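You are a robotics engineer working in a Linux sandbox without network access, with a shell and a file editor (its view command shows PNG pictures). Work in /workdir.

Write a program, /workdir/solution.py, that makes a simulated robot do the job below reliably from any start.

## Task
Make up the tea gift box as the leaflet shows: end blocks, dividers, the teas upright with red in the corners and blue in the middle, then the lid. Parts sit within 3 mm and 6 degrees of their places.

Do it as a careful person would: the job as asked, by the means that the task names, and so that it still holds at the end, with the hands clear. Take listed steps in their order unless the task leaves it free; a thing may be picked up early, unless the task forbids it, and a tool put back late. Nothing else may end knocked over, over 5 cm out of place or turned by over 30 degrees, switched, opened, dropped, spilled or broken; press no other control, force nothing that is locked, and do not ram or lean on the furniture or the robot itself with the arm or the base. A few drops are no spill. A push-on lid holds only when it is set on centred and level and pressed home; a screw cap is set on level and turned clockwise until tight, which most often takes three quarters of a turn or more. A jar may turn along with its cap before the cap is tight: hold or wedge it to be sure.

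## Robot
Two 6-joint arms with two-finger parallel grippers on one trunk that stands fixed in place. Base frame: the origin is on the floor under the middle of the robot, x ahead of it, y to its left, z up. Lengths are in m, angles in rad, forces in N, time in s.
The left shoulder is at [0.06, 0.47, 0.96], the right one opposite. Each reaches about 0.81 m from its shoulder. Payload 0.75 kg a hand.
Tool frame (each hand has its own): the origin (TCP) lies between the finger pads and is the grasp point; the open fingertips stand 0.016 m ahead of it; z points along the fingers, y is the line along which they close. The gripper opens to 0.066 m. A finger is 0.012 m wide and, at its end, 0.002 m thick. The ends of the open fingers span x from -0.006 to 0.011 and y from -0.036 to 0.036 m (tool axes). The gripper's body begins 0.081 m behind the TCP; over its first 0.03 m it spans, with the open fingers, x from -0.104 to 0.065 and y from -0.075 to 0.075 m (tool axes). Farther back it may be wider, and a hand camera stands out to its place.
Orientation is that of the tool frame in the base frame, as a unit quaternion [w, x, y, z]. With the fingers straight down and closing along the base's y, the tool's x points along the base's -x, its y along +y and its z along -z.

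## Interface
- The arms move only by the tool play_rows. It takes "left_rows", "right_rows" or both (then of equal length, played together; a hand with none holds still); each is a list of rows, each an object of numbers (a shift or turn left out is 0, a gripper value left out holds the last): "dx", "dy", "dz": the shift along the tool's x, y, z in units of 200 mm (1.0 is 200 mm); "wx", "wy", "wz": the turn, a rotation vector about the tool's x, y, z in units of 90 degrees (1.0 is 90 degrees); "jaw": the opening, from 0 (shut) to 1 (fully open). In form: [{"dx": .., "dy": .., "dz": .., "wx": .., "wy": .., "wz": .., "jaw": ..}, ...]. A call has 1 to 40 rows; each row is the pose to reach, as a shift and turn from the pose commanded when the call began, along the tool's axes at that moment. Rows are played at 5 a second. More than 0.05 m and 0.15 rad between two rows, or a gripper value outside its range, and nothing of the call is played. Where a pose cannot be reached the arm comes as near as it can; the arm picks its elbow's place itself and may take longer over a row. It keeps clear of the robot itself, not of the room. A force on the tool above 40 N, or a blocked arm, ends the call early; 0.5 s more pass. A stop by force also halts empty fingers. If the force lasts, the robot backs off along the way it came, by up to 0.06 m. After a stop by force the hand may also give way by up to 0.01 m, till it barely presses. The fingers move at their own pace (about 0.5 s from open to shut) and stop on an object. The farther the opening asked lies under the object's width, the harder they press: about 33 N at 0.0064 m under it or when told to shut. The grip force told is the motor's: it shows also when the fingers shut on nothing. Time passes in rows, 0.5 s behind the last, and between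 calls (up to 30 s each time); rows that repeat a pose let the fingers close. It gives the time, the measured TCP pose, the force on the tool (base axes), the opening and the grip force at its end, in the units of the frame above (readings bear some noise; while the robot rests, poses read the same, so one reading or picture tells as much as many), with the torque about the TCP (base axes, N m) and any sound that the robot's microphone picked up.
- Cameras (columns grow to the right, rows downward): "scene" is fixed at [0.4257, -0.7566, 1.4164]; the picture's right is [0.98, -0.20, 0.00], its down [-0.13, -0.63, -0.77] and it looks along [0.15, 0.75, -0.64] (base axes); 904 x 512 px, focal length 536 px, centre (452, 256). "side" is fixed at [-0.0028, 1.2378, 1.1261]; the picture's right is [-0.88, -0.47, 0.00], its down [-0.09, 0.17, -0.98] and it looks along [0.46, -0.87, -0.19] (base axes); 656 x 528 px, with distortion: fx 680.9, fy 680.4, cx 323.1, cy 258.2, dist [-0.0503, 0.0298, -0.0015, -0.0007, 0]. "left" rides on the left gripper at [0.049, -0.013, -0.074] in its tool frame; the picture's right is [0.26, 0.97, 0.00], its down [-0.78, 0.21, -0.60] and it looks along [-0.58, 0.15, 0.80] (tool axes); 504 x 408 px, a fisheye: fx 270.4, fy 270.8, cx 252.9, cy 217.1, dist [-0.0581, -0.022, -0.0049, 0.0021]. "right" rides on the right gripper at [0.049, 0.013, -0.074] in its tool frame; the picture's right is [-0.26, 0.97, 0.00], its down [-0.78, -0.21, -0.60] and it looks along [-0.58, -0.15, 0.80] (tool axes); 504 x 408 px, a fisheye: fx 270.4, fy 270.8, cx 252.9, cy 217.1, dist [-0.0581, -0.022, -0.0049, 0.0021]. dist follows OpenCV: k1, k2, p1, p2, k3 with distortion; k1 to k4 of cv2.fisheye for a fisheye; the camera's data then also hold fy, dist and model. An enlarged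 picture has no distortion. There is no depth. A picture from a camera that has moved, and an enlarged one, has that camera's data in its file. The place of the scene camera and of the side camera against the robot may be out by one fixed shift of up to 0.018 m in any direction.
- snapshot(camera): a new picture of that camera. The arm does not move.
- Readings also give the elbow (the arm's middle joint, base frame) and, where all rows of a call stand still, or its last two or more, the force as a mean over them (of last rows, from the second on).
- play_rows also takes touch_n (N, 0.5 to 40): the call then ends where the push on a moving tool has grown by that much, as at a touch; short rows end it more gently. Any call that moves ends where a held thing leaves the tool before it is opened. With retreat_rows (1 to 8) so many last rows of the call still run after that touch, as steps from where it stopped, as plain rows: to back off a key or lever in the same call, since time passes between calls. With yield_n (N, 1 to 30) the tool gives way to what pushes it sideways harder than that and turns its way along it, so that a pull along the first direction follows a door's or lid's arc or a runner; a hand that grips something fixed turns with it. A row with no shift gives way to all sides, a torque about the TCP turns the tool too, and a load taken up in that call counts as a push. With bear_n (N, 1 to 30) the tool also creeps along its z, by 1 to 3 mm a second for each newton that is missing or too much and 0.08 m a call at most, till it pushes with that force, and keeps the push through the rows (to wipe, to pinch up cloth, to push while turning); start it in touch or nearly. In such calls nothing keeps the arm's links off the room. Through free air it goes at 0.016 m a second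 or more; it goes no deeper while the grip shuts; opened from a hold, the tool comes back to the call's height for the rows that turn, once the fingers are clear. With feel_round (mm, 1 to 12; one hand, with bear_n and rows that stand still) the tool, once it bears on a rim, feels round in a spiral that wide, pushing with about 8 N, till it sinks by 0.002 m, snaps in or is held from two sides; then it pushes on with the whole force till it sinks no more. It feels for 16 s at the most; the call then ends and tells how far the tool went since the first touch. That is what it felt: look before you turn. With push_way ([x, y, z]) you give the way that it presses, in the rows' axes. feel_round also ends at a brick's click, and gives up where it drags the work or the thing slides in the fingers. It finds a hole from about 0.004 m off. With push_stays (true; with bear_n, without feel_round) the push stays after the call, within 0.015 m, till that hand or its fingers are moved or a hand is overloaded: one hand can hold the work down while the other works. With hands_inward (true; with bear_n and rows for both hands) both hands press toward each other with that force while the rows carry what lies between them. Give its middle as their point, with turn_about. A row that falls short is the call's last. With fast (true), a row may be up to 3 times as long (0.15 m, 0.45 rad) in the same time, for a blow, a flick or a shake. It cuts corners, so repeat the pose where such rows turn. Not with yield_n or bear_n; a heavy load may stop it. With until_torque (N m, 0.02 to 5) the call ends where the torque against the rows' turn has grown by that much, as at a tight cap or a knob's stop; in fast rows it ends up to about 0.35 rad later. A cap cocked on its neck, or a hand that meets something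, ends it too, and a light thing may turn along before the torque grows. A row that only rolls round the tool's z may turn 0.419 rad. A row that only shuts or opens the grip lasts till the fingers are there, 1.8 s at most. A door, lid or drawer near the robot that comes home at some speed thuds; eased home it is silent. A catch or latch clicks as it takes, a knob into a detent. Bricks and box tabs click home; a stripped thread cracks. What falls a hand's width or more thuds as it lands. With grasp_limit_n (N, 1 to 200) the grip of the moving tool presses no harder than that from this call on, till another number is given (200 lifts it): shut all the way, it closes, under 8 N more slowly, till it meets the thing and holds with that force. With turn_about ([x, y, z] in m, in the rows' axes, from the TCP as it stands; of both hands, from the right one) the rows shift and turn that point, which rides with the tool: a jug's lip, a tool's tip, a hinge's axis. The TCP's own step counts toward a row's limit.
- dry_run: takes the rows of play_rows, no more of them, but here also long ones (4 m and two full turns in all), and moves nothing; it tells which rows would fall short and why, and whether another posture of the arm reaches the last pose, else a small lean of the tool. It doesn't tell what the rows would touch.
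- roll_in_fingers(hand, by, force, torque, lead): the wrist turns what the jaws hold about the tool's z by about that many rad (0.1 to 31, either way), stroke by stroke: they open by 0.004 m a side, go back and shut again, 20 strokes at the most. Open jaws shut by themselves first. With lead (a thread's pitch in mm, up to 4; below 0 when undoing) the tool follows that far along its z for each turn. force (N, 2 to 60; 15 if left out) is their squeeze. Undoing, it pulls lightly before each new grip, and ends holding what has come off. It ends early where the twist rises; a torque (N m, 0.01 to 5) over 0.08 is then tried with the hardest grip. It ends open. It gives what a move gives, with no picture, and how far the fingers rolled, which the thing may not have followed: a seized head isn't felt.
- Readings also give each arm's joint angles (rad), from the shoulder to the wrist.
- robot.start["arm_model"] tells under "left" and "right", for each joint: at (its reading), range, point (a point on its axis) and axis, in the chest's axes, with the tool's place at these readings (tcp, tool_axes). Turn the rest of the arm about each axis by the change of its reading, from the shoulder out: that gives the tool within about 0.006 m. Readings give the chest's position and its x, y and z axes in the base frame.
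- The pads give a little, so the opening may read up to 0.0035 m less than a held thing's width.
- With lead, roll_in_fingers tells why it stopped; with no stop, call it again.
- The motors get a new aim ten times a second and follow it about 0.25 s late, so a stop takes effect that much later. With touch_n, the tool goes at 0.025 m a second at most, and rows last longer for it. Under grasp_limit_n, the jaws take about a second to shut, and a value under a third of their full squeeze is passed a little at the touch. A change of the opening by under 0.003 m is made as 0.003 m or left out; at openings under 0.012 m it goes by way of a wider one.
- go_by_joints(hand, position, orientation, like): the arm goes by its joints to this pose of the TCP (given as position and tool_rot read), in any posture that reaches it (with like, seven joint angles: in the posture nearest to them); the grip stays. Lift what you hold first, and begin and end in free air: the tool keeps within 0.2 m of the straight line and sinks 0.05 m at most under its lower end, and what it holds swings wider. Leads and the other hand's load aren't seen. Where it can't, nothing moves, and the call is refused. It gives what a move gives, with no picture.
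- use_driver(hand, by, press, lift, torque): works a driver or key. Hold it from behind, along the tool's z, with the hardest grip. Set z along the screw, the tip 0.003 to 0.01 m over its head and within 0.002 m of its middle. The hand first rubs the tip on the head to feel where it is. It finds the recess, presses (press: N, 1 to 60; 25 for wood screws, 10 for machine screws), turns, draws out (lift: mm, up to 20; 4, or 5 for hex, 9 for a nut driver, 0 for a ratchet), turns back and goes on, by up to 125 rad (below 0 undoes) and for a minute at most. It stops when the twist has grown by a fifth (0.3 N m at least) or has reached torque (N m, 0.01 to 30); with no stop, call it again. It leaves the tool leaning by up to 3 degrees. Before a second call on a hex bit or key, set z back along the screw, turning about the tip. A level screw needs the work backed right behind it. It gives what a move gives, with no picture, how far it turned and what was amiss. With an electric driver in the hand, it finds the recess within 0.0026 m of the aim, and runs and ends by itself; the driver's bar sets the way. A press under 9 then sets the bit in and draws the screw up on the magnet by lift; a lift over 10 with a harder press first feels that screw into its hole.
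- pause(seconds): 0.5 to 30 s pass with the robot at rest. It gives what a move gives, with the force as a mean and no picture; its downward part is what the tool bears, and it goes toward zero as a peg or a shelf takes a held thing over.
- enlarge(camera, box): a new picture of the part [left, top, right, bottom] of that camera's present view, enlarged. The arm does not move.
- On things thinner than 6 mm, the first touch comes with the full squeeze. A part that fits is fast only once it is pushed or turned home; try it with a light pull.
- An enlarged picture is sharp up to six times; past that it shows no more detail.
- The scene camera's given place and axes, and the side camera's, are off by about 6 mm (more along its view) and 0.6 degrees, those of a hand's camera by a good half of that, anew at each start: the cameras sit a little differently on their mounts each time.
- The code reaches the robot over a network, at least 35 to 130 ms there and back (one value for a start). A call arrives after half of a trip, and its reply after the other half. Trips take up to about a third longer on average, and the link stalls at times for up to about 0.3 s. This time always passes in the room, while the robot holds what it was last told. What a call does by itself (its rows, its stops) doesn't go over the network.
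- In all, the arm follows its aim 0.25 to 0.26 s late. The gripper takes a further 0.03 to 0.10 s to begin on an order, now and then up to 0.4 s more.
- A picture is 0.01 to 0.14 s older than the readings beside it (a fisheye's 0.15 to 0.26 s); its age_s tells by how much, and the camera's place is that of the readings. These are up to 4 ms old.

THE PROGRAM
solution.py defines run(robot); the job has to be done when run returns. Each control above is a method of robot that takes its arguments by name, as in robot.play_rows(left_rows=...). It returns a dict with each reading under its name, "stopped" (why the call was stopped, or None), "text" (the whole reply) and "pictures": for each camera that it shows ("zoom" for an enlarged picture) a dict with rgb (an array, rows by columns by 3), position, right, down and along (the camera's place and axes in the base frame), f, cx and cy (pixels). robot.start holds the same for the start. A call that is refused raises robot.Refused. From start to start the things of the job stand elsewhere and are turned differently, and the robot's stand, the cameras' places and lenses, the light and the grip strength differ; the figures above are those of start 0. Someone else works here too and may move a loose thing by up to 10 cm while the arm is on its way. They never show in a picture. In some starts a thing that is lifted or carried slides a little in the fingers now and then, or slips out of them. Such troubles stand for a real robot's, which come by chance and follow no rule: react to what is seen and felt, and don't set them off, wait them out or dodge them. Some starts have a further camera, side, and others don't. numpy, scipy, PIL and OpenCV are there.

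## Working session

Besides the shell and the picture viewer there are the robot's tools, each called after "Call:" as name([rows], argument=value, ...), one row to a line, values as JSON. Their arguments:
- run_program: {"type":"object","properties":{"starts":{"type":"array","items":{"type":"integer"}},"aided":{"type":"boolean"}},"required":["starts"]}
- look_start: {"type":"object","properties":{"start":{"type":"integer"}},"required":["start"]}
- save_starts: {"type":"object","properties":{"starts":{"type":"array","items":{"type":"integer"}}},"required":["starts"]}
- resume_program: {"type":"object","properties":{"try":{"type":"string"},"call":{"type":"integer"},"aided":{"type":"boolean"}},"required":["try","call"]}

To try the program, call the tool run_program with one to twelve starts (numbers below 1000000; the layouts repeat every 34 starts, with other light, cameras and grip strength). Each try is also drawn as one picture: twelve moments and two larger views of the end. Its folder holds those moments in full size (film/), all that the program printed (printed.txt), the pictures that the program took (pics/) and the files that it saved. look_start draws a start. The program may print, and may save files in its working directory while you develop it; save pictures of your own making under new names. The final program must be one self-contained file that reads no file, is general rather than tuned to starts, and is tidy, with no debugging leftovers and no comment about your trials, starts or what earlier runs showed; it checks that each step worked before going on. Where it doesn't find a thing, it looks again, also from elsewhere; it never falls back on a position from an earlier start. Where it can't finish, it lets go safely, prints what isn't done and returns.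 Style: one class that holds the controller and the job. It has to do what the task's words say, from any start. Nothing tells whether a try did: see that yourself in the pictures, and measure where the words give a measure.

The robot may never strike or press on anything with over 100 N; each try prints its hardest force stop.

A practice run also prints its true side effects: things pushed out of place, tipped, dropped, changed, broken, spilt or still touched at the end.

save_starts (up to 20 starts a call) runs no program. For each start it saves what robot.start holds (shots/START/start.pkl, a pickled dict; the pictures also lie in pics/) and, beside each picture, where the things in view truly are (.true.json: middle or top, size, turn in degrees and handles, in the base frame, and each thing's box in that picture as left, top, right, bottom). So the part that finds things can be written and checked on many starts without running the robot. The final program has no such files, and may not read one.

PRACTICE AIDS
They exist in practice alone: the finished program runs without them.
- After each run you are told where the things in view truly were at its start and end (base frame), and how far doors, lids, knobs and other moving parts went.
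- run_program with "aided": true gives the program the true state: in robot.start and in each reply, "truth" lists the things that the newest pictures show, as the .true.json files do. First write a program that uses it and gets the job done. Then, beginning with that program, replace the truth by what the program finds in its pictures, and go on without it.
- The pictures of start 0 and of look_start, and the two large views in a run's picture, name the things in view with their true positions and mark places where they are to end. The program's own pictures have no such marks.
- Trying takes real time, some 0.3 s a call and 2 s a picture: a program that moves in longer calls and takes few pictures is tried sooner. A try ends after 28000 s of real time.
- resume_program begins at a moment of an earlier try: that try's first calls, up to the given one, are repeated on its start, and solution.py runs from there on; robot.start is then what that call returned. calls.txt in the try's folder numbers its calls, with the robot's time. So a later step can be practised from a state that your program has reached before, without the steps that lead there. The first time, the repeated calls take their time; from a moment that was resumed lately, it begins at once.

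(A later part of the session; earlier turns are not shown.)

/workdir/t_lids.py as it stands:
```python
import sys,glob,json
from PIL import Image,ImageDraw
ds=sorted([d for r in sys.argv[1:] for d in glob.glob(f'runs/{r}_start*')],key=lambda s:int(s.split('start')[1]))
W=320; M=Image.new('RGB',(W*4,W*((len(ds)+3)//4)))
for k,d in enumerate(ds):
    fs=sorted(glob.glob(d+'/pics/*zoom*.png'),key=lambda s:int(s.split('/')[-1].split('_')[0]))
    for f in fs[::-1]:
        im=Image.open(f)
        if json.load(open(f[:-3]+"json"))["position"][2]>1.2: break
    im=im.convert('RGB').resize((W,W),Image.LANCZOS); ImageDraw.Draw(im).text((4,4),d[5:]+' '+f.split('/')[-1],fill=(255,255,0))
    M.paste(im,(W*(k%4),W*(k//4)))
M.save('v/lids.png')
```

Call:
run_program(starts=[190,191,192,193,194,195,196,197,198,199,200,201])

```text
start 190: the program ran to its end; ended at 1021 s after 1041 calls; force stops 0; side effects: none; picture: runs/051_start190/film.png
truly, at the start (base frame, m): tea gift box middle [0.378, -0.144, 0.76], turned -87.0 degrees; grooved end block middle [0.515, -0.288, 0.768], turned 78.0 degrees; grooved end block middle [0.556, -0.667, 0.768], turned -44.0 degrees; long divider middle [0.301, 0.058, 0.768], turned -83.0 degrees; cross divider middle [0.332, 0.062, 0.768], turned -83.0 degrees; long divider middle [0.364, 0.066, 0.768], turned -83.0 degrees; cross divider middle [0.396, 0.07, 0.768], turned -83.0 degrees; little tea carton middle [0.532, -0.382, 0.766], turned -114.0 degrees; tea tube middle [0.349, -0.528, 0.766], turned 85.0 degrees; little tea carton middle [0.54, -0.202, 0.766], turned -19.0 degrees; tea tube middle [0.439, -0.605, 0.766], turned -16.0 degrees; little tea carton middle [0.602, -0.543, 0.766], turned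 -122.0 degrees; tea tube middle [0.61, -0.2, 0.766], turned -89.0 degrees; little tea carton middle [0.409, -0.417, 0.766], turned -57.0 degrees; tea tube middle [0.482, -0.529, 0.766], turned 2.0 degrees; little tea carton middle [0.325, -0.401, 0.766], turned 126.0 degrees
truly, at the end (base frame, m): tea gift box middle [0.38, -0.136, 0.76], turned -87.0 degrees; grooved end block middle [0.377, -0.059, 0.772], turned 93.0 degrees; grooved end block middle [0.384, -0.213, 0.772], turned -87.0 degrees; long divider middle [0.357, -0.137, 0.762], turned -87.0 degrees; cross divider middle [0.379, -0.112, 0.762], turned -177.0 degrees; long divider middle [0.404, -0.135, 0.762], turned -87.0 degrees; cross divider middle [0.381, -0.159, 0.762], turned -177.0 degrees; little tea carton middle [0.43, -0.182, 0.77], turned 3.0 degrees; tea tube middle [0.333, -0.139, 0.77], turned 120.0 degrees; little tea carton middle [0.425, -0.088, 0.77], turned 3.0 degrees; tea tube middle [0.382, -0.183, 0.77], turned 62.0 degrees; little tea carton middle [0.381, -0.135, 0.77], turned -87.0 degrees; tea tube middle [0.377, -0.089, 0.77], turned -30.0 degrees; little tea carton middle [0.336, -0.186, 0.77], turned 3.0 degrees; tea tube middle [0.428, -0.133, 0.77], turned 35.0 degrees; little tea carton middle [0.331, -0.09, 0.77], turned -177.0 degrees
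Setback: the fingers find no room beside the red
The gift box is made up.

start 191: the program ran to its end; ended at 1134 s after 1036 calls; force stops 0; side effects: none; picture: runs/051_start191/film.png
truly, at the start (base frame, m): tea gift box middle [0.49, 0.121, 0.76], turned -103.0 degrees; grooved end block middle [0.515, -0.031, 0.768], turned -94.0 degrees; grooved end block middle [0.634, -0.103, 0.768], turned -87.0 degrees; long divider middle [0.285, 0.411, 0.768], turned -91.0 degrees; cross divider middle [0.317, 0.411, 0.768], turned -91.0 degrees; long divider middle [0.349, 0.41, 0.768], turned -91.0 degrees; cross divider middle [0.381, 0.41, 0.768], turned -91.0 degrees; little tea carton middle [0.453, -0.149, 0.766], turned -177.0 degrees; tea tube middle [0.512, -0.212, 0.766], turned 78.0 degrees; little tea carton middle [0.698, -0.335, 0.766], turned -165.0 degrees; tea tube middle [0.607, -0.271, 0.766], turned 5.0 degrees; little tea carton middle [0.383, -0.26, 0.766], turned 43.0 degrees; tea tube middle [0.378, -0.184, 0.766], turned 127.0 degrees; little tea carton middle [0.318, 0.035, 0.766], turned -45.0 degrees; tea tube middle [0.641, 0.026, 0.766], turned 32.0 degrees; little tea carton middle [0.499, -0.28, 0.766], turned 104.0 degrees
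truly, at the end (base frame, m): tea gift box middle [0.382, -0.002, 0.76], turned -158.0 degrees; grooved end block middle [0.31, -0.031, 0.772], turned -158.0 degrees; grooved end block middle [0.454, 0.027, 0.772], turned 22.0 degrees; long divider middle [0.391, -0.024, 0.762], turned 22.0 degrees; cross divider middle [0.403, 0.007, 0.762], turned -67.0 degrees; long divider middle [0.373, 0.019, 0.762], turned 22.0 degrees; cross divider middle [0.36, -0.011, 0.762], turned -68.0 degrees; little tea carton middle [0.355, -0.062, 0.77], turned -158.0 degrees; tea tube middle [0.4, -0.045, 0.77], turned 108.0 degrees; little tea carton middle [0.408, 0.058, 0.77], turned -158.0 degrees; tea tube middle [0.427, 0.017, 0.77], turned 41.0 degrees; little tea carton middle [0.381, -0.002, 0.77], turned 23.0 degrees; tea tube middle [0.339, -0.02, 0.77], turned 112.0 degrees; little tea carton middle [0.32, 0.025, 0.77], turned 22.0 degrees; tea tube middle [0.364, 0.041, 0.77], turned -36.0 degrees; little tea carton middle [0.443, -0.028, 0.77], turned 113.0 degrees
The gift box is made up.

start 192: the program ran to its end; ended at 1077 s after 1084 calls; force stops 0; side effects: none; picture: runs/051_start192/film.png
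truly, at the start (base frame, m): tea gift box middle [0.414, 0.158, 0.76], turned -84.0 degrees; grooved end block middle [0.559, -0.026, 0.768], turned -105.0 degrees; grooved end block middle [0.518, -0.083, 0.768], turned -85.0 degrees; long divider middle [0.345, 0.401, 0.768], turned -90.0 degrees; cross divider middle [0.377, 0.401, 0.768], turned -90.0 degrees; long divider middle [0.409, 0.401, 0.768], turned -90.0 degrees; cross divider middle [0.441, 0.401, 0.768], turned -90.0 degrees; little tea carton middle [0.532, -0.258, 0.766], turned -70.0 degrees; tea tube middle [0.406, -0.278, 0.766], turned 5.0 degrees; little tea carton middle [0.31, -0.07, 0.766], turned 100.0 degrees; tea tube middle [0.606, -0.217, 0.766], turned -120.0 degrees; little tea carton middle [0.442, -0.165, 0.766], turned -17.0 degrees; tea tube middle [0.515, -0.187, 0.766], turned 72.0 degrees; little tea carton middle [0.549, -0.328, 0.766], turned -140.0 degrees; tea tube middle [0.46, -0.369, 0.766], turned 142.0 degrees; little tea carton middle [0.35, 0.012, 0.766], turned -120.0 degrees
truly, at the end (base frame, m): tea gift box middle [0.405, 0.041, 0.76], turned -53.0 degrees; grooved end block middle [0.359, 0.103, 0.772], turned 127.0 degrees; grooved end block middle [0.452, -0.02, 0.772], turned -53.0 degrees; long divider middle [0.387, 0.028, 0.762], turned -53.0 degrees; cross divider middle [0.391, 0.061, 0.762], turned -143.0 degrees; long divider middle [0.424, 0.056, 0.762], turned -53.0 degrees; cross divider middle [0.419, 0.023, 0.762], turned -143.0 degrees; little tea carton middle [0.415, 0.107, 0.77], turned -52.0 degrees; tea tube middle [0.434, 0.003, 0.77], turned 87.0 degrees; little tea carton middle [0.47, 0.033, 0.77], turned 127.0 degrees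; tea tube middle [0.443, 0.07, 0.77], turned -83.0 degrees; little tea carton middle [0.405, 0.041, 0.77], turned -53.0 degrees; tea tube middle [0.368, 0.013, 0.77], turned 108.0 degrees; little tea carton middle [0.397, -0.025, 0.77], turned -53.0 degrees; tea tube middle [0.377, 0.078, 0.77], turned 134.0 degrees; little tea carton middle [0.339, 0.05, 0.77], turned -143.0 degrees
Setback: the red does not go in
Setback: stopped in row 4 (left hand): the held thing left the tool; the commanded pose is now the measured one
The gift box is made up.

start 193: the program ran to its end; ended at 1325 s after 1177 calls; force stops 0; side effects: none; picture: runs/051_start193/film.png
truly, at the start (base frame, m): tea gift box middle [0.448, 0.064, 0.76], turned -71.0 degrees; grooved end block middle [0.649, 0.008, 0.768], turned -7.0 degrees; grooved end block middle [0.603, -0.105, 0.768], turned -89.0 degrees; long divider middle [0.353, 0.377, 0.768], turned -100.0 degrees; cross divider middle [0.385, 0.372, 0.768], turned -100.0 degrees; long divider middle [0.416, 0.366, 0.768], turned -100.0 degrees; cross divider middle [0.448, 0.361, 0.768], turned -100.0 degrees; little tea carton middle [0.374, -0.342, 0.766], turned -82.0 degrees; tea tube middle [0.587, -0.278, 0.766], turned 106.0 degrees; little tea carton middle [0.589, -0.181, 0.766], turned -111.0 degrees; tea tube middle [0.368, -0.109, 0.766], turned 141.0 degrees; little tea carton middle [0.712, -0.427, 0.766], turned -70.0 degrees; tea tube middle [0.52, -0.377, 0.766], turned -100.0 degrees; little tea carton middle [0.736, -0.228, 0.766], turned -15.0 degrees; tea tube middle [0.387, -0.241, 0.766], turned -5.0 degrees; little tea carton middle [0.522, -0.266, 0.766], turned -93.0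 degrees
truly, at the end (base frame, m): tea gift box middle [0.45, 0.004, 0.76], turned -115.0 degrees; grooved end block middle [0.483, 0.073, 0.772], turned 65.0 degrees; grooved end block middle [0.417, -0.066, 0.772], turned -115.0 degrees; long divider middle [0.471, -0.007, 0.762], turned -115.0 degrees; cross divider middle [0.459, 0.024, 0.762], turned 155.0 degrees; long divider middle [0.428, 0.013, 0.762], turned -115.0 degrees; cross divider middle [0.44, -0.018, 0.762], turned 155.0 degrees; little tea carton middle [0.386, -0.019, 0.77], turned -25.0 degrees; tea tube middle [0.493, -0.017, 0.77], turned 178.0 degrees; little tea carton middle [0.428, 0.067, 0.77], turned -116.0 degrees; tea tube middle [0.43, -0.04, 0.77], turned 146.0 degrees; little tea carton middle [0.448, 0.003, 0.77], turned -25.0 degrees; tea tube middle [0.407, 0.024, 0.77], turned -103.0 degrees; little tea carton middle [0.513, 0.026, 0.77], turned 66.0 degrees; tea tube middle [0.469, 0.046, 0.77], turned -105.0 degrees; little tea carton middle [0.471, -0.06, 0.77], turned -26.0 degrees
The gift box is made up.

start 194: the program ran to its end; ended at 1054 s after 1046 calls; force stops 0; side effects: none; picture: runs/051_start194/film.png
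truly, at the start (base frame, m): tea gift box middle [0.49, 0.12, 0.76], turned -90.0 degrees; grooved end block middle [0.329, 0.047, 0.768], turned 128.0 degrees; grooved end block middle [0.527, -0.032, 0.768], turned 69.0 degrees; long divider middle [0.304, 0.374, 0.768], turned -96.0 degrees; cross divider middle [0.335, 0.371, 0.768], turned -96.0 degrees; long divider middle [0.367, 0.368, 0.768], turned -96.0 degrees; cross divider middle [0.399, 0.364, 0.768], turned -96.0 degrees; little tea carton middle [0.575, -0.145, 0.766], turned -89.0 degrees; tea tube middle [0.608, -0.352, 0.766], turned 8.0 degrees; little tea carton middle [0.62, 0.07, 0.766], turned -149.0 degrees; tea tube middle [0.334, -0.069, 0.766], turned 56.0 degrees; little tea carton middle [0.403, -0.295, 0.766], turned 53.0 degrees; tea tube middle [0.514, -0.387, 0.766], turned -146.0 degrees; little tea carton middle [0.285, -0.149, 0.766], turned 24.0 degrees; tea tube middle [0.579, -0.263, 0.766], turned -60.0 degrees; little tea carton middle [0.421, -0.11, 0.766], turned -55.0 degrees
truly, at the end (base frame, m): tea gift box middle [0.382, 0.054, 0.76], turned -8.0 degrees; grooved end block middle [0.305, 0.065, 0.772], turned 172.0 degrees; grooved end block middle [0.459, 0.044, 0.772], turned -8.0 degrees; long divider middle [0.385, 0.078, 0.762], turned -8.0 degrees; cross divider middle [0.359, 0.058, 0.762], turned -97.0 degrees; long divider middle [0.38, 0.031, 0.762], turned -8.0 degrees; cross divider middle [0.406, 0.051, 0.762], turned -97.0 degrees; little tea carton middle [0.423, 0.001, 0.77], turned -97.0 degrees; tea tube middle [0.428, 0.048, 0.77], turned 7.0 degrees; little tea carton middle [0.342, 0.107, 0.77], turned 83.0 degrees; tea tube middle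 [0.388, 0.101, 0.77], turned 72.0 degrees; little tea carton middle [0.382, 0.054, 0.77], turned 83.0 degrees; tea tube middle [0.377, 0.008, 0.77], turned -100.0 degrees; little tea carton middle [0.435, 0.096, 0.77], turned 82.0 degrees; tea tube middle [0.335, 0.06, 0.77], turned -68.0 degrees; little tea carton middle [0.329, 0.013, 0.77], turned -97.0 degrees
Setback: the red does not go in
The gift box is made up.

start 195: the program ran to its end; ended at 1118 s after 1069 calls; force stops 0; side effects: none; picture: runs/051_start195/film.png
truly, at the start (base frame, m): tea gift box middle [0.489, 0.178, 0.76], turned -3.0 degrees; grooved end block middle [0.519, -0.011, 0.768], turned -95.0 degrees; grooved end block middle [0.51, -0.083, 0.768], turned 106.0 degrees; long divider middle [0.314, 0.408, 0.768], turned -93.0 degrees; cross divider middle [0.346, 0.407, 0.768], turned -93.0 degrees; long divider middle [0.378, 0.405, 0.768], turned -93.0 degrees; cross divider middle [0.41, 0.404, 0.768], turned -93.0 degrees; little tea carton middle [0.424, -0.403, 0.766], turned -17.0 degrees; tea tube middle [0.518, 0.046, 0.766], turned -96.0 degrees; little tea carton middle [0.647, 0.105, 0.766], turned -59.0 degrees; tea tube middle [0.307, 0.012, 0.766], turned -8.0 degrees; little tea carton middle [0.386, -0.224, 0.766], turned -67.0 degrees; tea tube middle [0.699, -0.286, 0.766], turned 2.0 degrees; little tea carton middle [0.661, -0.073, 0.766], turned -50.0 degrees; tea tube middle [0.304, -0.068, 0.766], turned 8.0 degrees; little tea carton middle [0.523, -0.224, 0.766], turned 114.0 degrees
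truly, at the end (base frame, m): tea gift box middle [0.393, 0.082, 0.76], turned 71.0 degrees; grooved end block middle [0.368, 0.009, 0.772], turned -109.0 degrees; grooved end block middle [0.418, 0.155, 0.772], turned 71.0 degrees; long divider middle [0.415, 0.075, 0.762], turned 71.0 degrees; cross divider middle [0.385, 0.06, 0.762], turned -18.0 degrees; long divider middle [0.37, 0.089, 0.762], turned 71.0 degrees; cross divider middle [0.401, 0.104, 0.762], turned -17.0 degrees; little tea carton middle [0.333, 0.053, 0.77], turned 72.0 degrees; tea tube middle [0.437, 0.069, 0.77], turned -101.0 degrees; little tea carton middle [0.452, 0.113, 0.77], turned -109.0 degrees; tea tube middle [0.377, 0.037, 0.77], turned 4.0 degrees; little tea carton middle [0.394, 0.082, 0.77], turned 71.0 degrees; tea tube middle [0.407, 0.129, 0.77], turned 36.0 degrees; little tea carton middle [0.364, 0.144, 0.77], turned -19.0 degrees; tea tube middle [0.349, 0.097, 0.77], turned 10.0 degrees; little tea carton middle [0.422, 0.021, 0.77], turned 161.0 degrees
The gift box is made up.

start 196: the program ran to its end; ended at 1029 s after 924 calls; force stops 0; side effects: none; picture: runs/051_start196/film.png
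truly, at the start (base frame, m): tea gift box middle [0.386, 0.159, 0.76], turned 63.0 degrees; grooved end block middle [0.534, -0.049, 0.768], turned -103.0 degrees; grooved end block middle [0.531, -0.279, 0.768], turned 117.0 degrees; long divider middle [0.321, 0.424, 0.768], turned -93.0 degrees; cross divider middle [0.353, 0.422, 0.768], turned -93.0 degrees; long divider middle [0.384, 0.42, 0.768], turned -93.0 degrees; cross divider middle [0.416, 0.419, 0.768], turned -93.0 degrees; little tea carton middle [0.353, -0.019, 0.766], turned 62.0 degrees; tea tube middle [0.402, -0.198, 0.766], turned -107.0 degrees; little tea carton middle [0.621, -0.408, 0.766], turned 25.0 degrees; tea tube middle [0.33, -0.099, 0.766], turned -106.0 degrees; little tea carton middle [0.562, -0.167, 0.766], turned -79.0 degrees; tea tube middle [0.637, 0.101, 0.766], turned -169.0 degrees; little tea carton middle [0.331, -0.168, 0.766], turned -163.0 degrees; tea tube middle [0.561, 0.034, 0.766], turned -7.0 degrees; little tea carton middle [0.447, -0.419, 0.766], turned 74.0 degrees
truly, at the end (base frame, m): tea gift box middle [0.404, 0.029, 0.76], turned 152.0 degrees; grooved end block middle [0.472, -0.008, 0.772], turned -28.0 degrees; grooved end block middle [0.336, 0.065, 0.772], turned 152.0 degrees; long divider middle [0.414, 0.05, 0.762], turned -28.0 degrees; cross divider middle [0.382, 0.04, 0.762], turned -118.0 degrees; long divider middle [0.392, 0.009, 0.762], turned -28.0 degrees; cross divider middle [0.423, 0.018, 0.762], turned -118.0 degrees; little tea carton middle [0.341, 0.01, 0.77], turned -28.0 degrees; tea tube middle [0.426, 0.07, 0.77], turned 179.0 degrees; little tea carton middle [0.384, 0.093, 0.77], turned 62.0 degrees; tea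 tube middle [0.382, -0.012, 0.77], turned -105.0 degrees; little tea carton middle [0.403, 0.031, 0.77], turned -28.0 degrees; tea tube middle [0.362, 0.052, 0.77], turned -160.0 degrees; little tea carton middle [0.466, 0.049, 0.77], turned -119.0 degrees; tea tube middle [0.445, 0.007, 0.77], turned -21.0 degrees; little tea carton middle [0.423, -0.035, 0.77], turned 62.0 degrees
The gift box is made up.

start 197: the program ran to its end; ended at 1194 s after 1089 calls; force stops 0; side effects: none; picture: runs/051_start197/film.png
truly, at the start (base frame, m): tea gift box middle [0.613, 0.191, 0.76], turned 97.0 degrees; grooved end block middle [0.575, 0.037, 0.768], turned -116.0 degrees; grooved end block middle [0.6, -0.068, 0.768], turned 82.0 degrees; long divider middle [0.32, 0.298, 0.768], turned -97.0 degrees; cross divider middle [0.352, 0.294, 0.768], turned -97.0 degrees; long divider middle [0.383, 0.29, 0.768], turned -97.0 degrees; cross divider middle [0.415, 0.286, 0.768], turned -97.0 degrees; little tea carton middle [0.318, -0.364, 0.766], turned 61.0 degrees; tea tube middle [0.3, 0.002, 0.766], turned 36.0 degrees; little tea carton middle [0.395, -0.091, 0.766], turned -12.0 degrees; tea tube middle [0.425, -0.171, 0.766], turned -10.0 degrees; little tea carton middle [0.343, -0.187, 0.766], turned 8.0 degrees; tea tube middle [0.418, 0.134, 0.766], turned -12.0 degrees; little tea carton middle [0.476, -0.358, 0.766], turned -165.0 degrees; tea tube middle [0.451, 0.044, 0.766], turned 109.0 degrees; little tea carton middle [0.335, -0.291, 0.766], turned 36.0 degrees
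truly, at the end (base frame, m): tea gift box middle [0.445, 0.014, 0.76], turned -20.0 degrees; grooved end block middle [0.373, 0.04, 0.772], turned 160.0 degrees; grooved end block middle [0.518, -0.013, 0.772], turned -20.0 degrees; long divider middle [0.437, -0.008, 0.762], turned 160.0 degrees; cross divider middle [0.424, 0.022, 0.762], turned -111.0 degrees; long divider middle [0.454, 0.035, 0.762], turned 160.0 degrees; cross divider middle [0.468, 0.006, 0.762], turned -110.0 degrees; little tea carton middle [0.472, -0.048, 0.77], turned -110.0 degrees; tea tube middle [0.461, 0.058, 0.77], turned 16.0 degrees; little tea carton middle [0.417, 0.073, 0.77], turned 69.0 degrees; tea tube middle [0.429, -0.031, 0.77], turned 0.0 degrees; little tea carton middle [0.446, 0.014, 0.77], turned -20.0 degrees; tea tube middle [0.49, -0.002, 0.77], turned -101.0 degrees; little tea carton middle [0.506, 0.043, 0.77], turned -112.0 degrees; tea tube middle [0.401, 0.029, 0.77], turned 127.0 degrees; little tea carton middle [0.386, -0.014, 0.77], turned -20.0 degrees
The gift box is made up.

start 198: the program ran to its end; ended at 1311 s after 1258 calls; force stops 0; side effects: none; picture: runs/051_start198/film.png
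truly, at the start (base frame, m): tea gift box middle [0.49, 0.12, 0.76], turned -90.0 degrees; grooved end block middle [0.635, 0.039, 0.768], turned 176.0 degrees; grooved end block middle [0.493, -0.11, 0.768], turned 26.0 degrees; long divider middle [0.309, 0.386, 0.768], turned -88.0 degrees; cross divider middle [0.341, 0.387, 0.768], turned -88.0 degrees; long divider middle [0.373, 0.388, 0.768], turned -88.0 degrees; cross divider middle [0.405, 0.39, 0.768], turned -88.0 degrees; little tea carton middle [0.575, -0.391, 0.766], turned -160.0 degrees; tea tube middle [0.314, 0.026, 0.766], turned -141.0 degrees; little tea carton middle [0.33, -0.272, 0.766], turned -146.0 degrees; tea tube middle [0.602, -0.126, 0.766], turned -15.0 degrees; little tea carton middle [0.577, -0.277, 0.766], turned 19.0 degrees; tea tube middle [0.358, -0.141, 0.766], turned -159.0 degrees; little tea carton middle [0.342, -0.046, 0.766], turned 171.0 degrees; tea tube middle [0.696, -0.193, 0.766], turned 137.0 degrees; little tea carton middle [0.491, -0.334, 0.766], turned -88.0 degrees
truly, at the end (base frame, m): tea gift box middle [0.42, 0.072, 0.76], turned -51.0 degrees; grooved end block middle [0.37, 0.131, 0.772], turned 130.0 degrees; grooved end block middle [0.469, 0.013, 0.772], turned -50.0 degrees; long divider middle [0.437, 0.088, 0.762], turned -50.0 degrees; cross divider middle [0.404, 0.09, 0.762], turned -140.0 degrees; long divider middle [0.401, 0.057, 0.762], turned -50.0 degrees; cross divider middle [0.434, 0.054, 0.762], turned 40.0 degrees; little tea carton middle [0.353, 0.079, 0.77], turned -141.0 degrees; tea tube middle [0.39, 0.11, 0.77], turned -147.0 degrees; little tea carton middle [0.426, 0.139, 0.77], turned -140.0 degrees; tea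 tube middle [0.456, 0.101, 0.77], turned 13.0 degrees; little tea carton middle [0.419, 0.072, 0.77], turned -50.0 degrees; tea tube middle [0.385, 0.042, 0.77], turned -134.0 degrees; little tea carton middle [0.413, 0.006, 0.77], turned -141.0 degrees; tea tube middle [0.451, 0.034, 0.77], turned -149.0 degrees; little tea carton middle [0.485, 0.068, 0.77], turned -50.0 degrees
Setback: the blue does not go in
Setback: the blue does not go in
Setback: the red has moved
The gift box is made up.

start 199: the program ran to its end; ended at 1181 s after 1113 calls; force stops 0; side effects: none; picture: runs/051_start199/film.png
truly, at the start (base frame, m): tea gift box middle [0.39, 0.046, 0.76], turned -40.0 degrees; grooved end block middle [0.621, 0.049, 0.768], turned -180.0 degrees; grooved end block middle [0.638, -0.421, 0.768], turned -115.0 degrees; long divider middle [0.306, 0.265, 0.768], turned -76.0 degrees; cross divider middle [0.337, 0.273, 0.768], turned -76.0 degrees; long divider middle [0.368, 0.28, 0.768], turned -76.0 degrees; cross divider middle [0.399, 0.288, 0.768], turned -76.0 degrees; little tea carton middle [0.44, -0.276, 0.766], turned -172.0 degrees; tea tube middle [0.571, -0.515, 0.766], turned -100.0 degrees; little tea carton middle [0.433, -0.515, 0.766], turned 57.0 degrees; tea tube middle [0.426, -0.405, 0.766], turned 153.0 degrees; little tea carton middle [0.619, -0.16, 0.766], turned 156.0 degrees; tea tube middle [0.641, -0.288, 0.766], turned 167.0 degrees; little tea carton middle [0.476, -0.204, 0.766], turned 26.0 degrees; tea tube middle [0.314, -0.145, 0.766], turned -100.0 degrees; little tea carton middle [0.736, -0.304, 0.766], turned -109.0 degrees
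truly, at the end (base frame, m): tea gift box middle [0.379, -0.014, 0.76], turned -2.0 degrees; grooved end block middle [0.302, -0.012, 0.772], turned 178.0 degrees; grooved end block middle [0.456, -0.017, 0.772], turned -2.0 degrees; long divider middle [0.38, 0.009, 0.762], turned -2.0 degrees; cross divider middle [0.356, -0.014, 0.762], turned -91.0 degrees; long divider middle [0.379, -0.038, 0.762], turned -1.0 degrees; cross divider middle [0.403, -0.015, 0.762], turned -90.0 degrees; little tea carton middle [0.331, -0.059, 0.77], turned 178.0 degrees; tea tube middle [0.38, 0.034, 0.77], turned -41.0 degrees; little tea carton middle [0.334, 0.034, 0.77], turned 89.0 degrees; tea tube middle [0.333, -0.012, 0.77], turned 144.0 degrees; little tea carton middle [0.38, -0.015, 0.77], turned 178.0 degrees; tea tube middle [0.427, -0.015, 0.77], turned 165.0 degrees; little tea carton middle [0.425, -0.061, 0.77], turned -2.0 degrees; tea tube middle [0.378, -0.06, 0.77], turned -102.0 degrees; little tea carton middle [0.426, 0.03, 0.77], turned -92.0 degrees
The gift box is made up.

start 200: the program ran to its end; ended at 982 s after 1010 calls; force stops 0; side effects: none; picture: runs/051_start200/film.png
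truly, at the start (base frame, m): tea gift box middle [0.407, 0.007, 0.76], turned 78.0 degrees; grooved end block middle [0.586, 0.059, 0.768], turned 89.0 degrees; grooved end block middle [0.413, -0.159, 0.768], turned 101.0 degrees; long divider middle [0.31, 0.288, 0.768], turned -95.0 degrees; cross divider middle [0.342, 0.285, 0.768], turned -95.0 degrees; long divider middle [0.373, 0.282, 0.768], turned -95.0 degrees; cross divider middle [0.405, 0.279, 0.768], turned -95.0 degrees; little tea carton middle [0.453, -0.226, 0.766], turned -58.0 degrees; tea tube middle [0.361, -0.281, 0.766], turned -90.0 degrees; little tea carton middle [0.482, -0.384, 0.766], turned -155.0 degrees; tea tube middle [0.478, -0.498, 0.766], turned -115.0 degrees; little tea carton middle [0.641, -0.121, 0.766], turned 105.0 degrees; tea tube middle [0.544, -0.057, 0.766], turned -23.0 degrees; little tea carton middle [0.533, -0.287, 0.766], turned 33.0 degrees; tea tube middle [0.524, -0.177, 0.766], turned 83.0 degrees; little tea carton middle [0.342, -0.397, 0.766], turned 144.0 degrees
truly, at the end (base frame, m): tea gift box middle [0.39, -0.001, 0.76], turned 105.0 degrees; grooved end block middle [0.37, 0.074, 0.772], turned 105.0 degrees; grooved end block middle [0.408, -0.075, 0.772], turned -75.0 degrees; long divider middle [0.412, 0.005, 0.762], turned -76.0 degrees; cross divider middle [0.383, 0.021, 0.762], turned 15.0 degrees; long divider middle [0.367, -0.007, 0.762], turned -76.0 degrees; cross divider middle [0.395, -0.024, 0.762], turned 15.0 degrees; little tea carton middle [0.448, -0.035, 0.77], turned 14.0 degrees; tea tube middle [0.402, -0.046, 0.77], turned -53.0 degrees; little tea carton middle [0.356, -0.058, 0.77], turned -75.0 degrees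; tea tube middle [0.345, -0.013, 0.77], turned -48.0 degrees; little tea carton middle [0.39, -0.001, 0.77], turned -165.0 degrees; tea tube middle [0.435, 0.011, 0.77], turned -30.0 degrees; little tea carton middle [0.334, 0.033, 0.77], turned 102.0 degrees; tea tube middle [0.378, 0.044, 0.77], turned 128.0 degrees; little tea carton middle [0.424, 0.055, 0.77], turned 104.0 degrees
The gift box is made up.

start 201: the program ran to its end; ended at 1224 s after 1079 calls; force stops 0; side effects: none; picture: runs/051_start201/film.png
truly, at the start (base frame, m): tea gift box middle [0.561, 0.018, 0.76], turned -89.0 degrees; grooved end block middle [0.7, 0.144, 0.768], turned -175.0 degrees; grooved end block middle [0.569, -0.224, 0.768], turned -96.0 degrees; long divider middle [0.348, 0.291, 0.768], turned -79.0 degrees; cross divider middle [0.379, 0.297, 0.768], turned -79.0 degrees; long divider middle [0.411, 0.303, 0.768], turned -79.0 degrees; cross divider middle [0.442, 0.309, 0.768], turned -79.0 degrees; little tea carton middle [0.375, -0.44, 0.766], turned 77.0 degrees; tea tube middle [0.627, -0.164, 0.766], turned 47.0 degrees; little tea carton middle [0.529, -0.301, 0.766], turned 89.0 degrees; tea tube middle [0.581, -0.477, 0.766], turned -32.0 degrees; little tea carton middle [0.365, -0.162, 0.766], turned 105.0 degrees; tea tube middle [0.527, -0.12, 0.766], turned -130.0 degrees; little tea carton middle [0.362, 0.036, 0.766], turned -144.0 degrees; tea tube middle [0.774, -0.352, 0.766], turned 162.0 degrees; little tea carton middle [0.662, -0.479, 0.766], turned -171.0 degrees
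truly, at the end (base frame, m): tea gift box middle [0.408, 0.05, 0.76], turned -78.0 degrees; grooved end block middle [0.392, 0.125, 0.772], turned 101.0 degrees; grooved end block middle [0.424, -0.026, 0.772], turned -79.0 degrees; long divider middle [0.431, 0.054, 0.762], turned -78.0 degrees; cross divider middle [0.403, 0.073, 0.762], turned -168.0 degrees; long divider middle [0.385, 0.045, 0.762], turned -79.0 degrees; cross divider middle [0.413, 0.026, 0.762], turned -169.0 degrees; little tea carton middle [0.445, 0.104, 0.77], turned 102.0 degrees; tea tube middle [0.455, 0.06, 0.77], turned 65.0 degrees; little tea carton middle [0.371, -0.005, 0.77], turned -169.0 degrees; tea tube middle [0.363, 0.04, 0.77], turned 24.0 degrees; little tea carton middle [0.408, 0.05, 0.77], turned 102.0 degrees; tea tube middle [0.417, 0.004, 0.77], turned -91.0 degrees; little tea carton middle [0.353, 0.086, 0.77], turned -168.0 degrees; tea tube middle [0.398, 0.096, 0.77], turned -125.0 degrees; little tea carton middle [0.464, 0.012, 0.77], turned -79.0 degrees
The gift box is made up.
```

```bash
cd /workdir; cp solution.py old/solution_051.py; cp -r src old/src_051
cat > true051.txt <<'E'
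190 380 -136 -87 377 -59 384 -213 357 -137 379 -112 404 -135 381 -159 430 -182 333 -139 425 -88 382 -183 381 -135 377 -89 336 -186 428 -133 331 -90
191 382 -2 -158 310 -31 454 27 391 -24 403 7 373 19 360 -11 355 -62 400 -45 408 58 427 17 381 -2 339 -20 320 25 364 41 443 -28
192 405 41 -53 359 103 452 -20 387 28 391 61 424 56 419 23 415 107 434 3 470 33 443 70 405 41 368 13 397 -25 377 78 339 50
193 450 4 -115 483 73 417 -66 471 -7 459 24 428 13 440 -18 386 -19 493 -17 428 67 430 -40 448 3 407 24 513 26 469 46 471 -60
194 382 54 -8 305 65 459 44 385 78 359 58 380 31 406 51 423 1 428 48 342 107 388 101 382 54 377 8 435 96 335 60 329 13
195 393 82 71 368 9 418 155 415 75 385 60 370 89 401 104 333 53 437 69 452 113 377 37 394 82 407 129 364 144 349 97 422 21
196 404 29 152 472 -8 336 65 414 50 382 40 392 9 423 18 341 10 426 70 384 93 382 -12 403 31 362 52 466 49 445 7 423 -35
197 445 14 -20 373 40 518 -13 437 -8 424 22 454 35 468 6 472 -48 461 58 417 73 429 -31 446 14 490 -2 506 43 401 29 386 -14
198 420 72 -51 370 131 469 13 437 88 404 90 401 57 434 54 353 79 390 110 426 139 456 101 419 72 385 42 413 6 451 34 485 68
199 379 -14 -2 302 -12 456 -17 380 9 356 -14 379 -38 403 -15 331 -59 380 34 334 34 333 -12 380 -15 427 -15 425 -61 378 -60 426 30
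200 390 -1 105 370 74 408 -75 412 5 383 21 367 -7 395 -24 448 -35 402 -46 356 -58 345 -13 390 -1 435 11 334 33 378 44 424 55
201 408 50 -78 392 125 424 -26 431 54 403 73 385 45 413 26 445 104 455 60 371 -5 363 40 408 50 417 4 353 86 398 96 464 12
E
python t_true.py < true051.txt; cat t_true.py; python t_lids.py 051
```

```text
190 max 1.6 (r [1.6 0.5]) next 1.6 mean offset [0.  0.3]
191 max 2.0 (y [-1.8 -0.8]) next 1.6 mean offset [ 0.1 -0.1]
192 max 1.5 (r [-1.5  0.1]) next 1.4 mean offset [-0.1  0.5]
193 max 2.3 (r [ 2.1 -0.9]) next 2.2 mean offset [ 0.9 -0.1]
194 max 2.0 (r [-0.4  2. ]) next 1.6 mean offset [0.2 0.4]
195 max 2.9 (y [2.  2.1]) next 2.3 mean offset [0.4 0.3]
196 max 2.2 (b [ 1.8 -1.3]) next 1.7 mean offset [0.7 0. ]
197 max 2.1 (r [-0.4 -2. ]) next 1.4 mean offset [ 0.6 -0.2]
198 max 3.1 (r [-3.  1.]) next 2.0 mean offset [-0.5 -0.2]
199 max 2.1 (r [-1.6 -1.4]) next 1.7 mean offset [ 0.3 -0.1]
200 max 2.1 (B [1.2 1.8]) next 1.7 mean offset [-0.   0.2]
201 max 1.9 (r [1.9 0.4]) next 1.8 mean offset [0.4 0. ]
import sys,math,numpy as np
# lines: start | box x y yaw | 15 pairs (mm) in the order printed: 2 blocks, long cross long cross, 9 teas
def rot(a): return np.array([[math.cos(a),-math.sin(a)],[math.sin(a),math.cos(a)]])
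kinds='B B L C L C r y r y b y r y r'.split()
nom={'B':[(77.3,0),(-77.3,0)],'L':[(0,23.5),(0,-23.5)],'C':[(23.5,0),(-23.5,0)],'b':[(0,0)],
     'r':[(i*47,j*47) for i in(1,-1) for j in(1,-1)],'y':[(47,0),(-47,0),(0,47),(0,-47)]}
for l in sys.stdin:
    v=[float(x) for x in l.split()]
    if not v: continue
    s,b,yaw,p=int(v[0]),np.array(v[1:3]),math.radians(v[3]),np.array(v[4:]).reshape(-1,2)
    q=(p-b)@rot(yaw); e=np.array([min((q[i]-n for n in np.array(nom[k])),key=np.linalg.norm) for i,k in enumerate(kinds)])
    d=np.linalg.norm(e,axis=1); i=d.argmax()
    print(s,f'max {d[i]:.1f} ({kinds[i]} {e[i].round(1)}) next {np.sort(d)[-2]:.1f} mean offset {e.mean(0).round(1)}')
```

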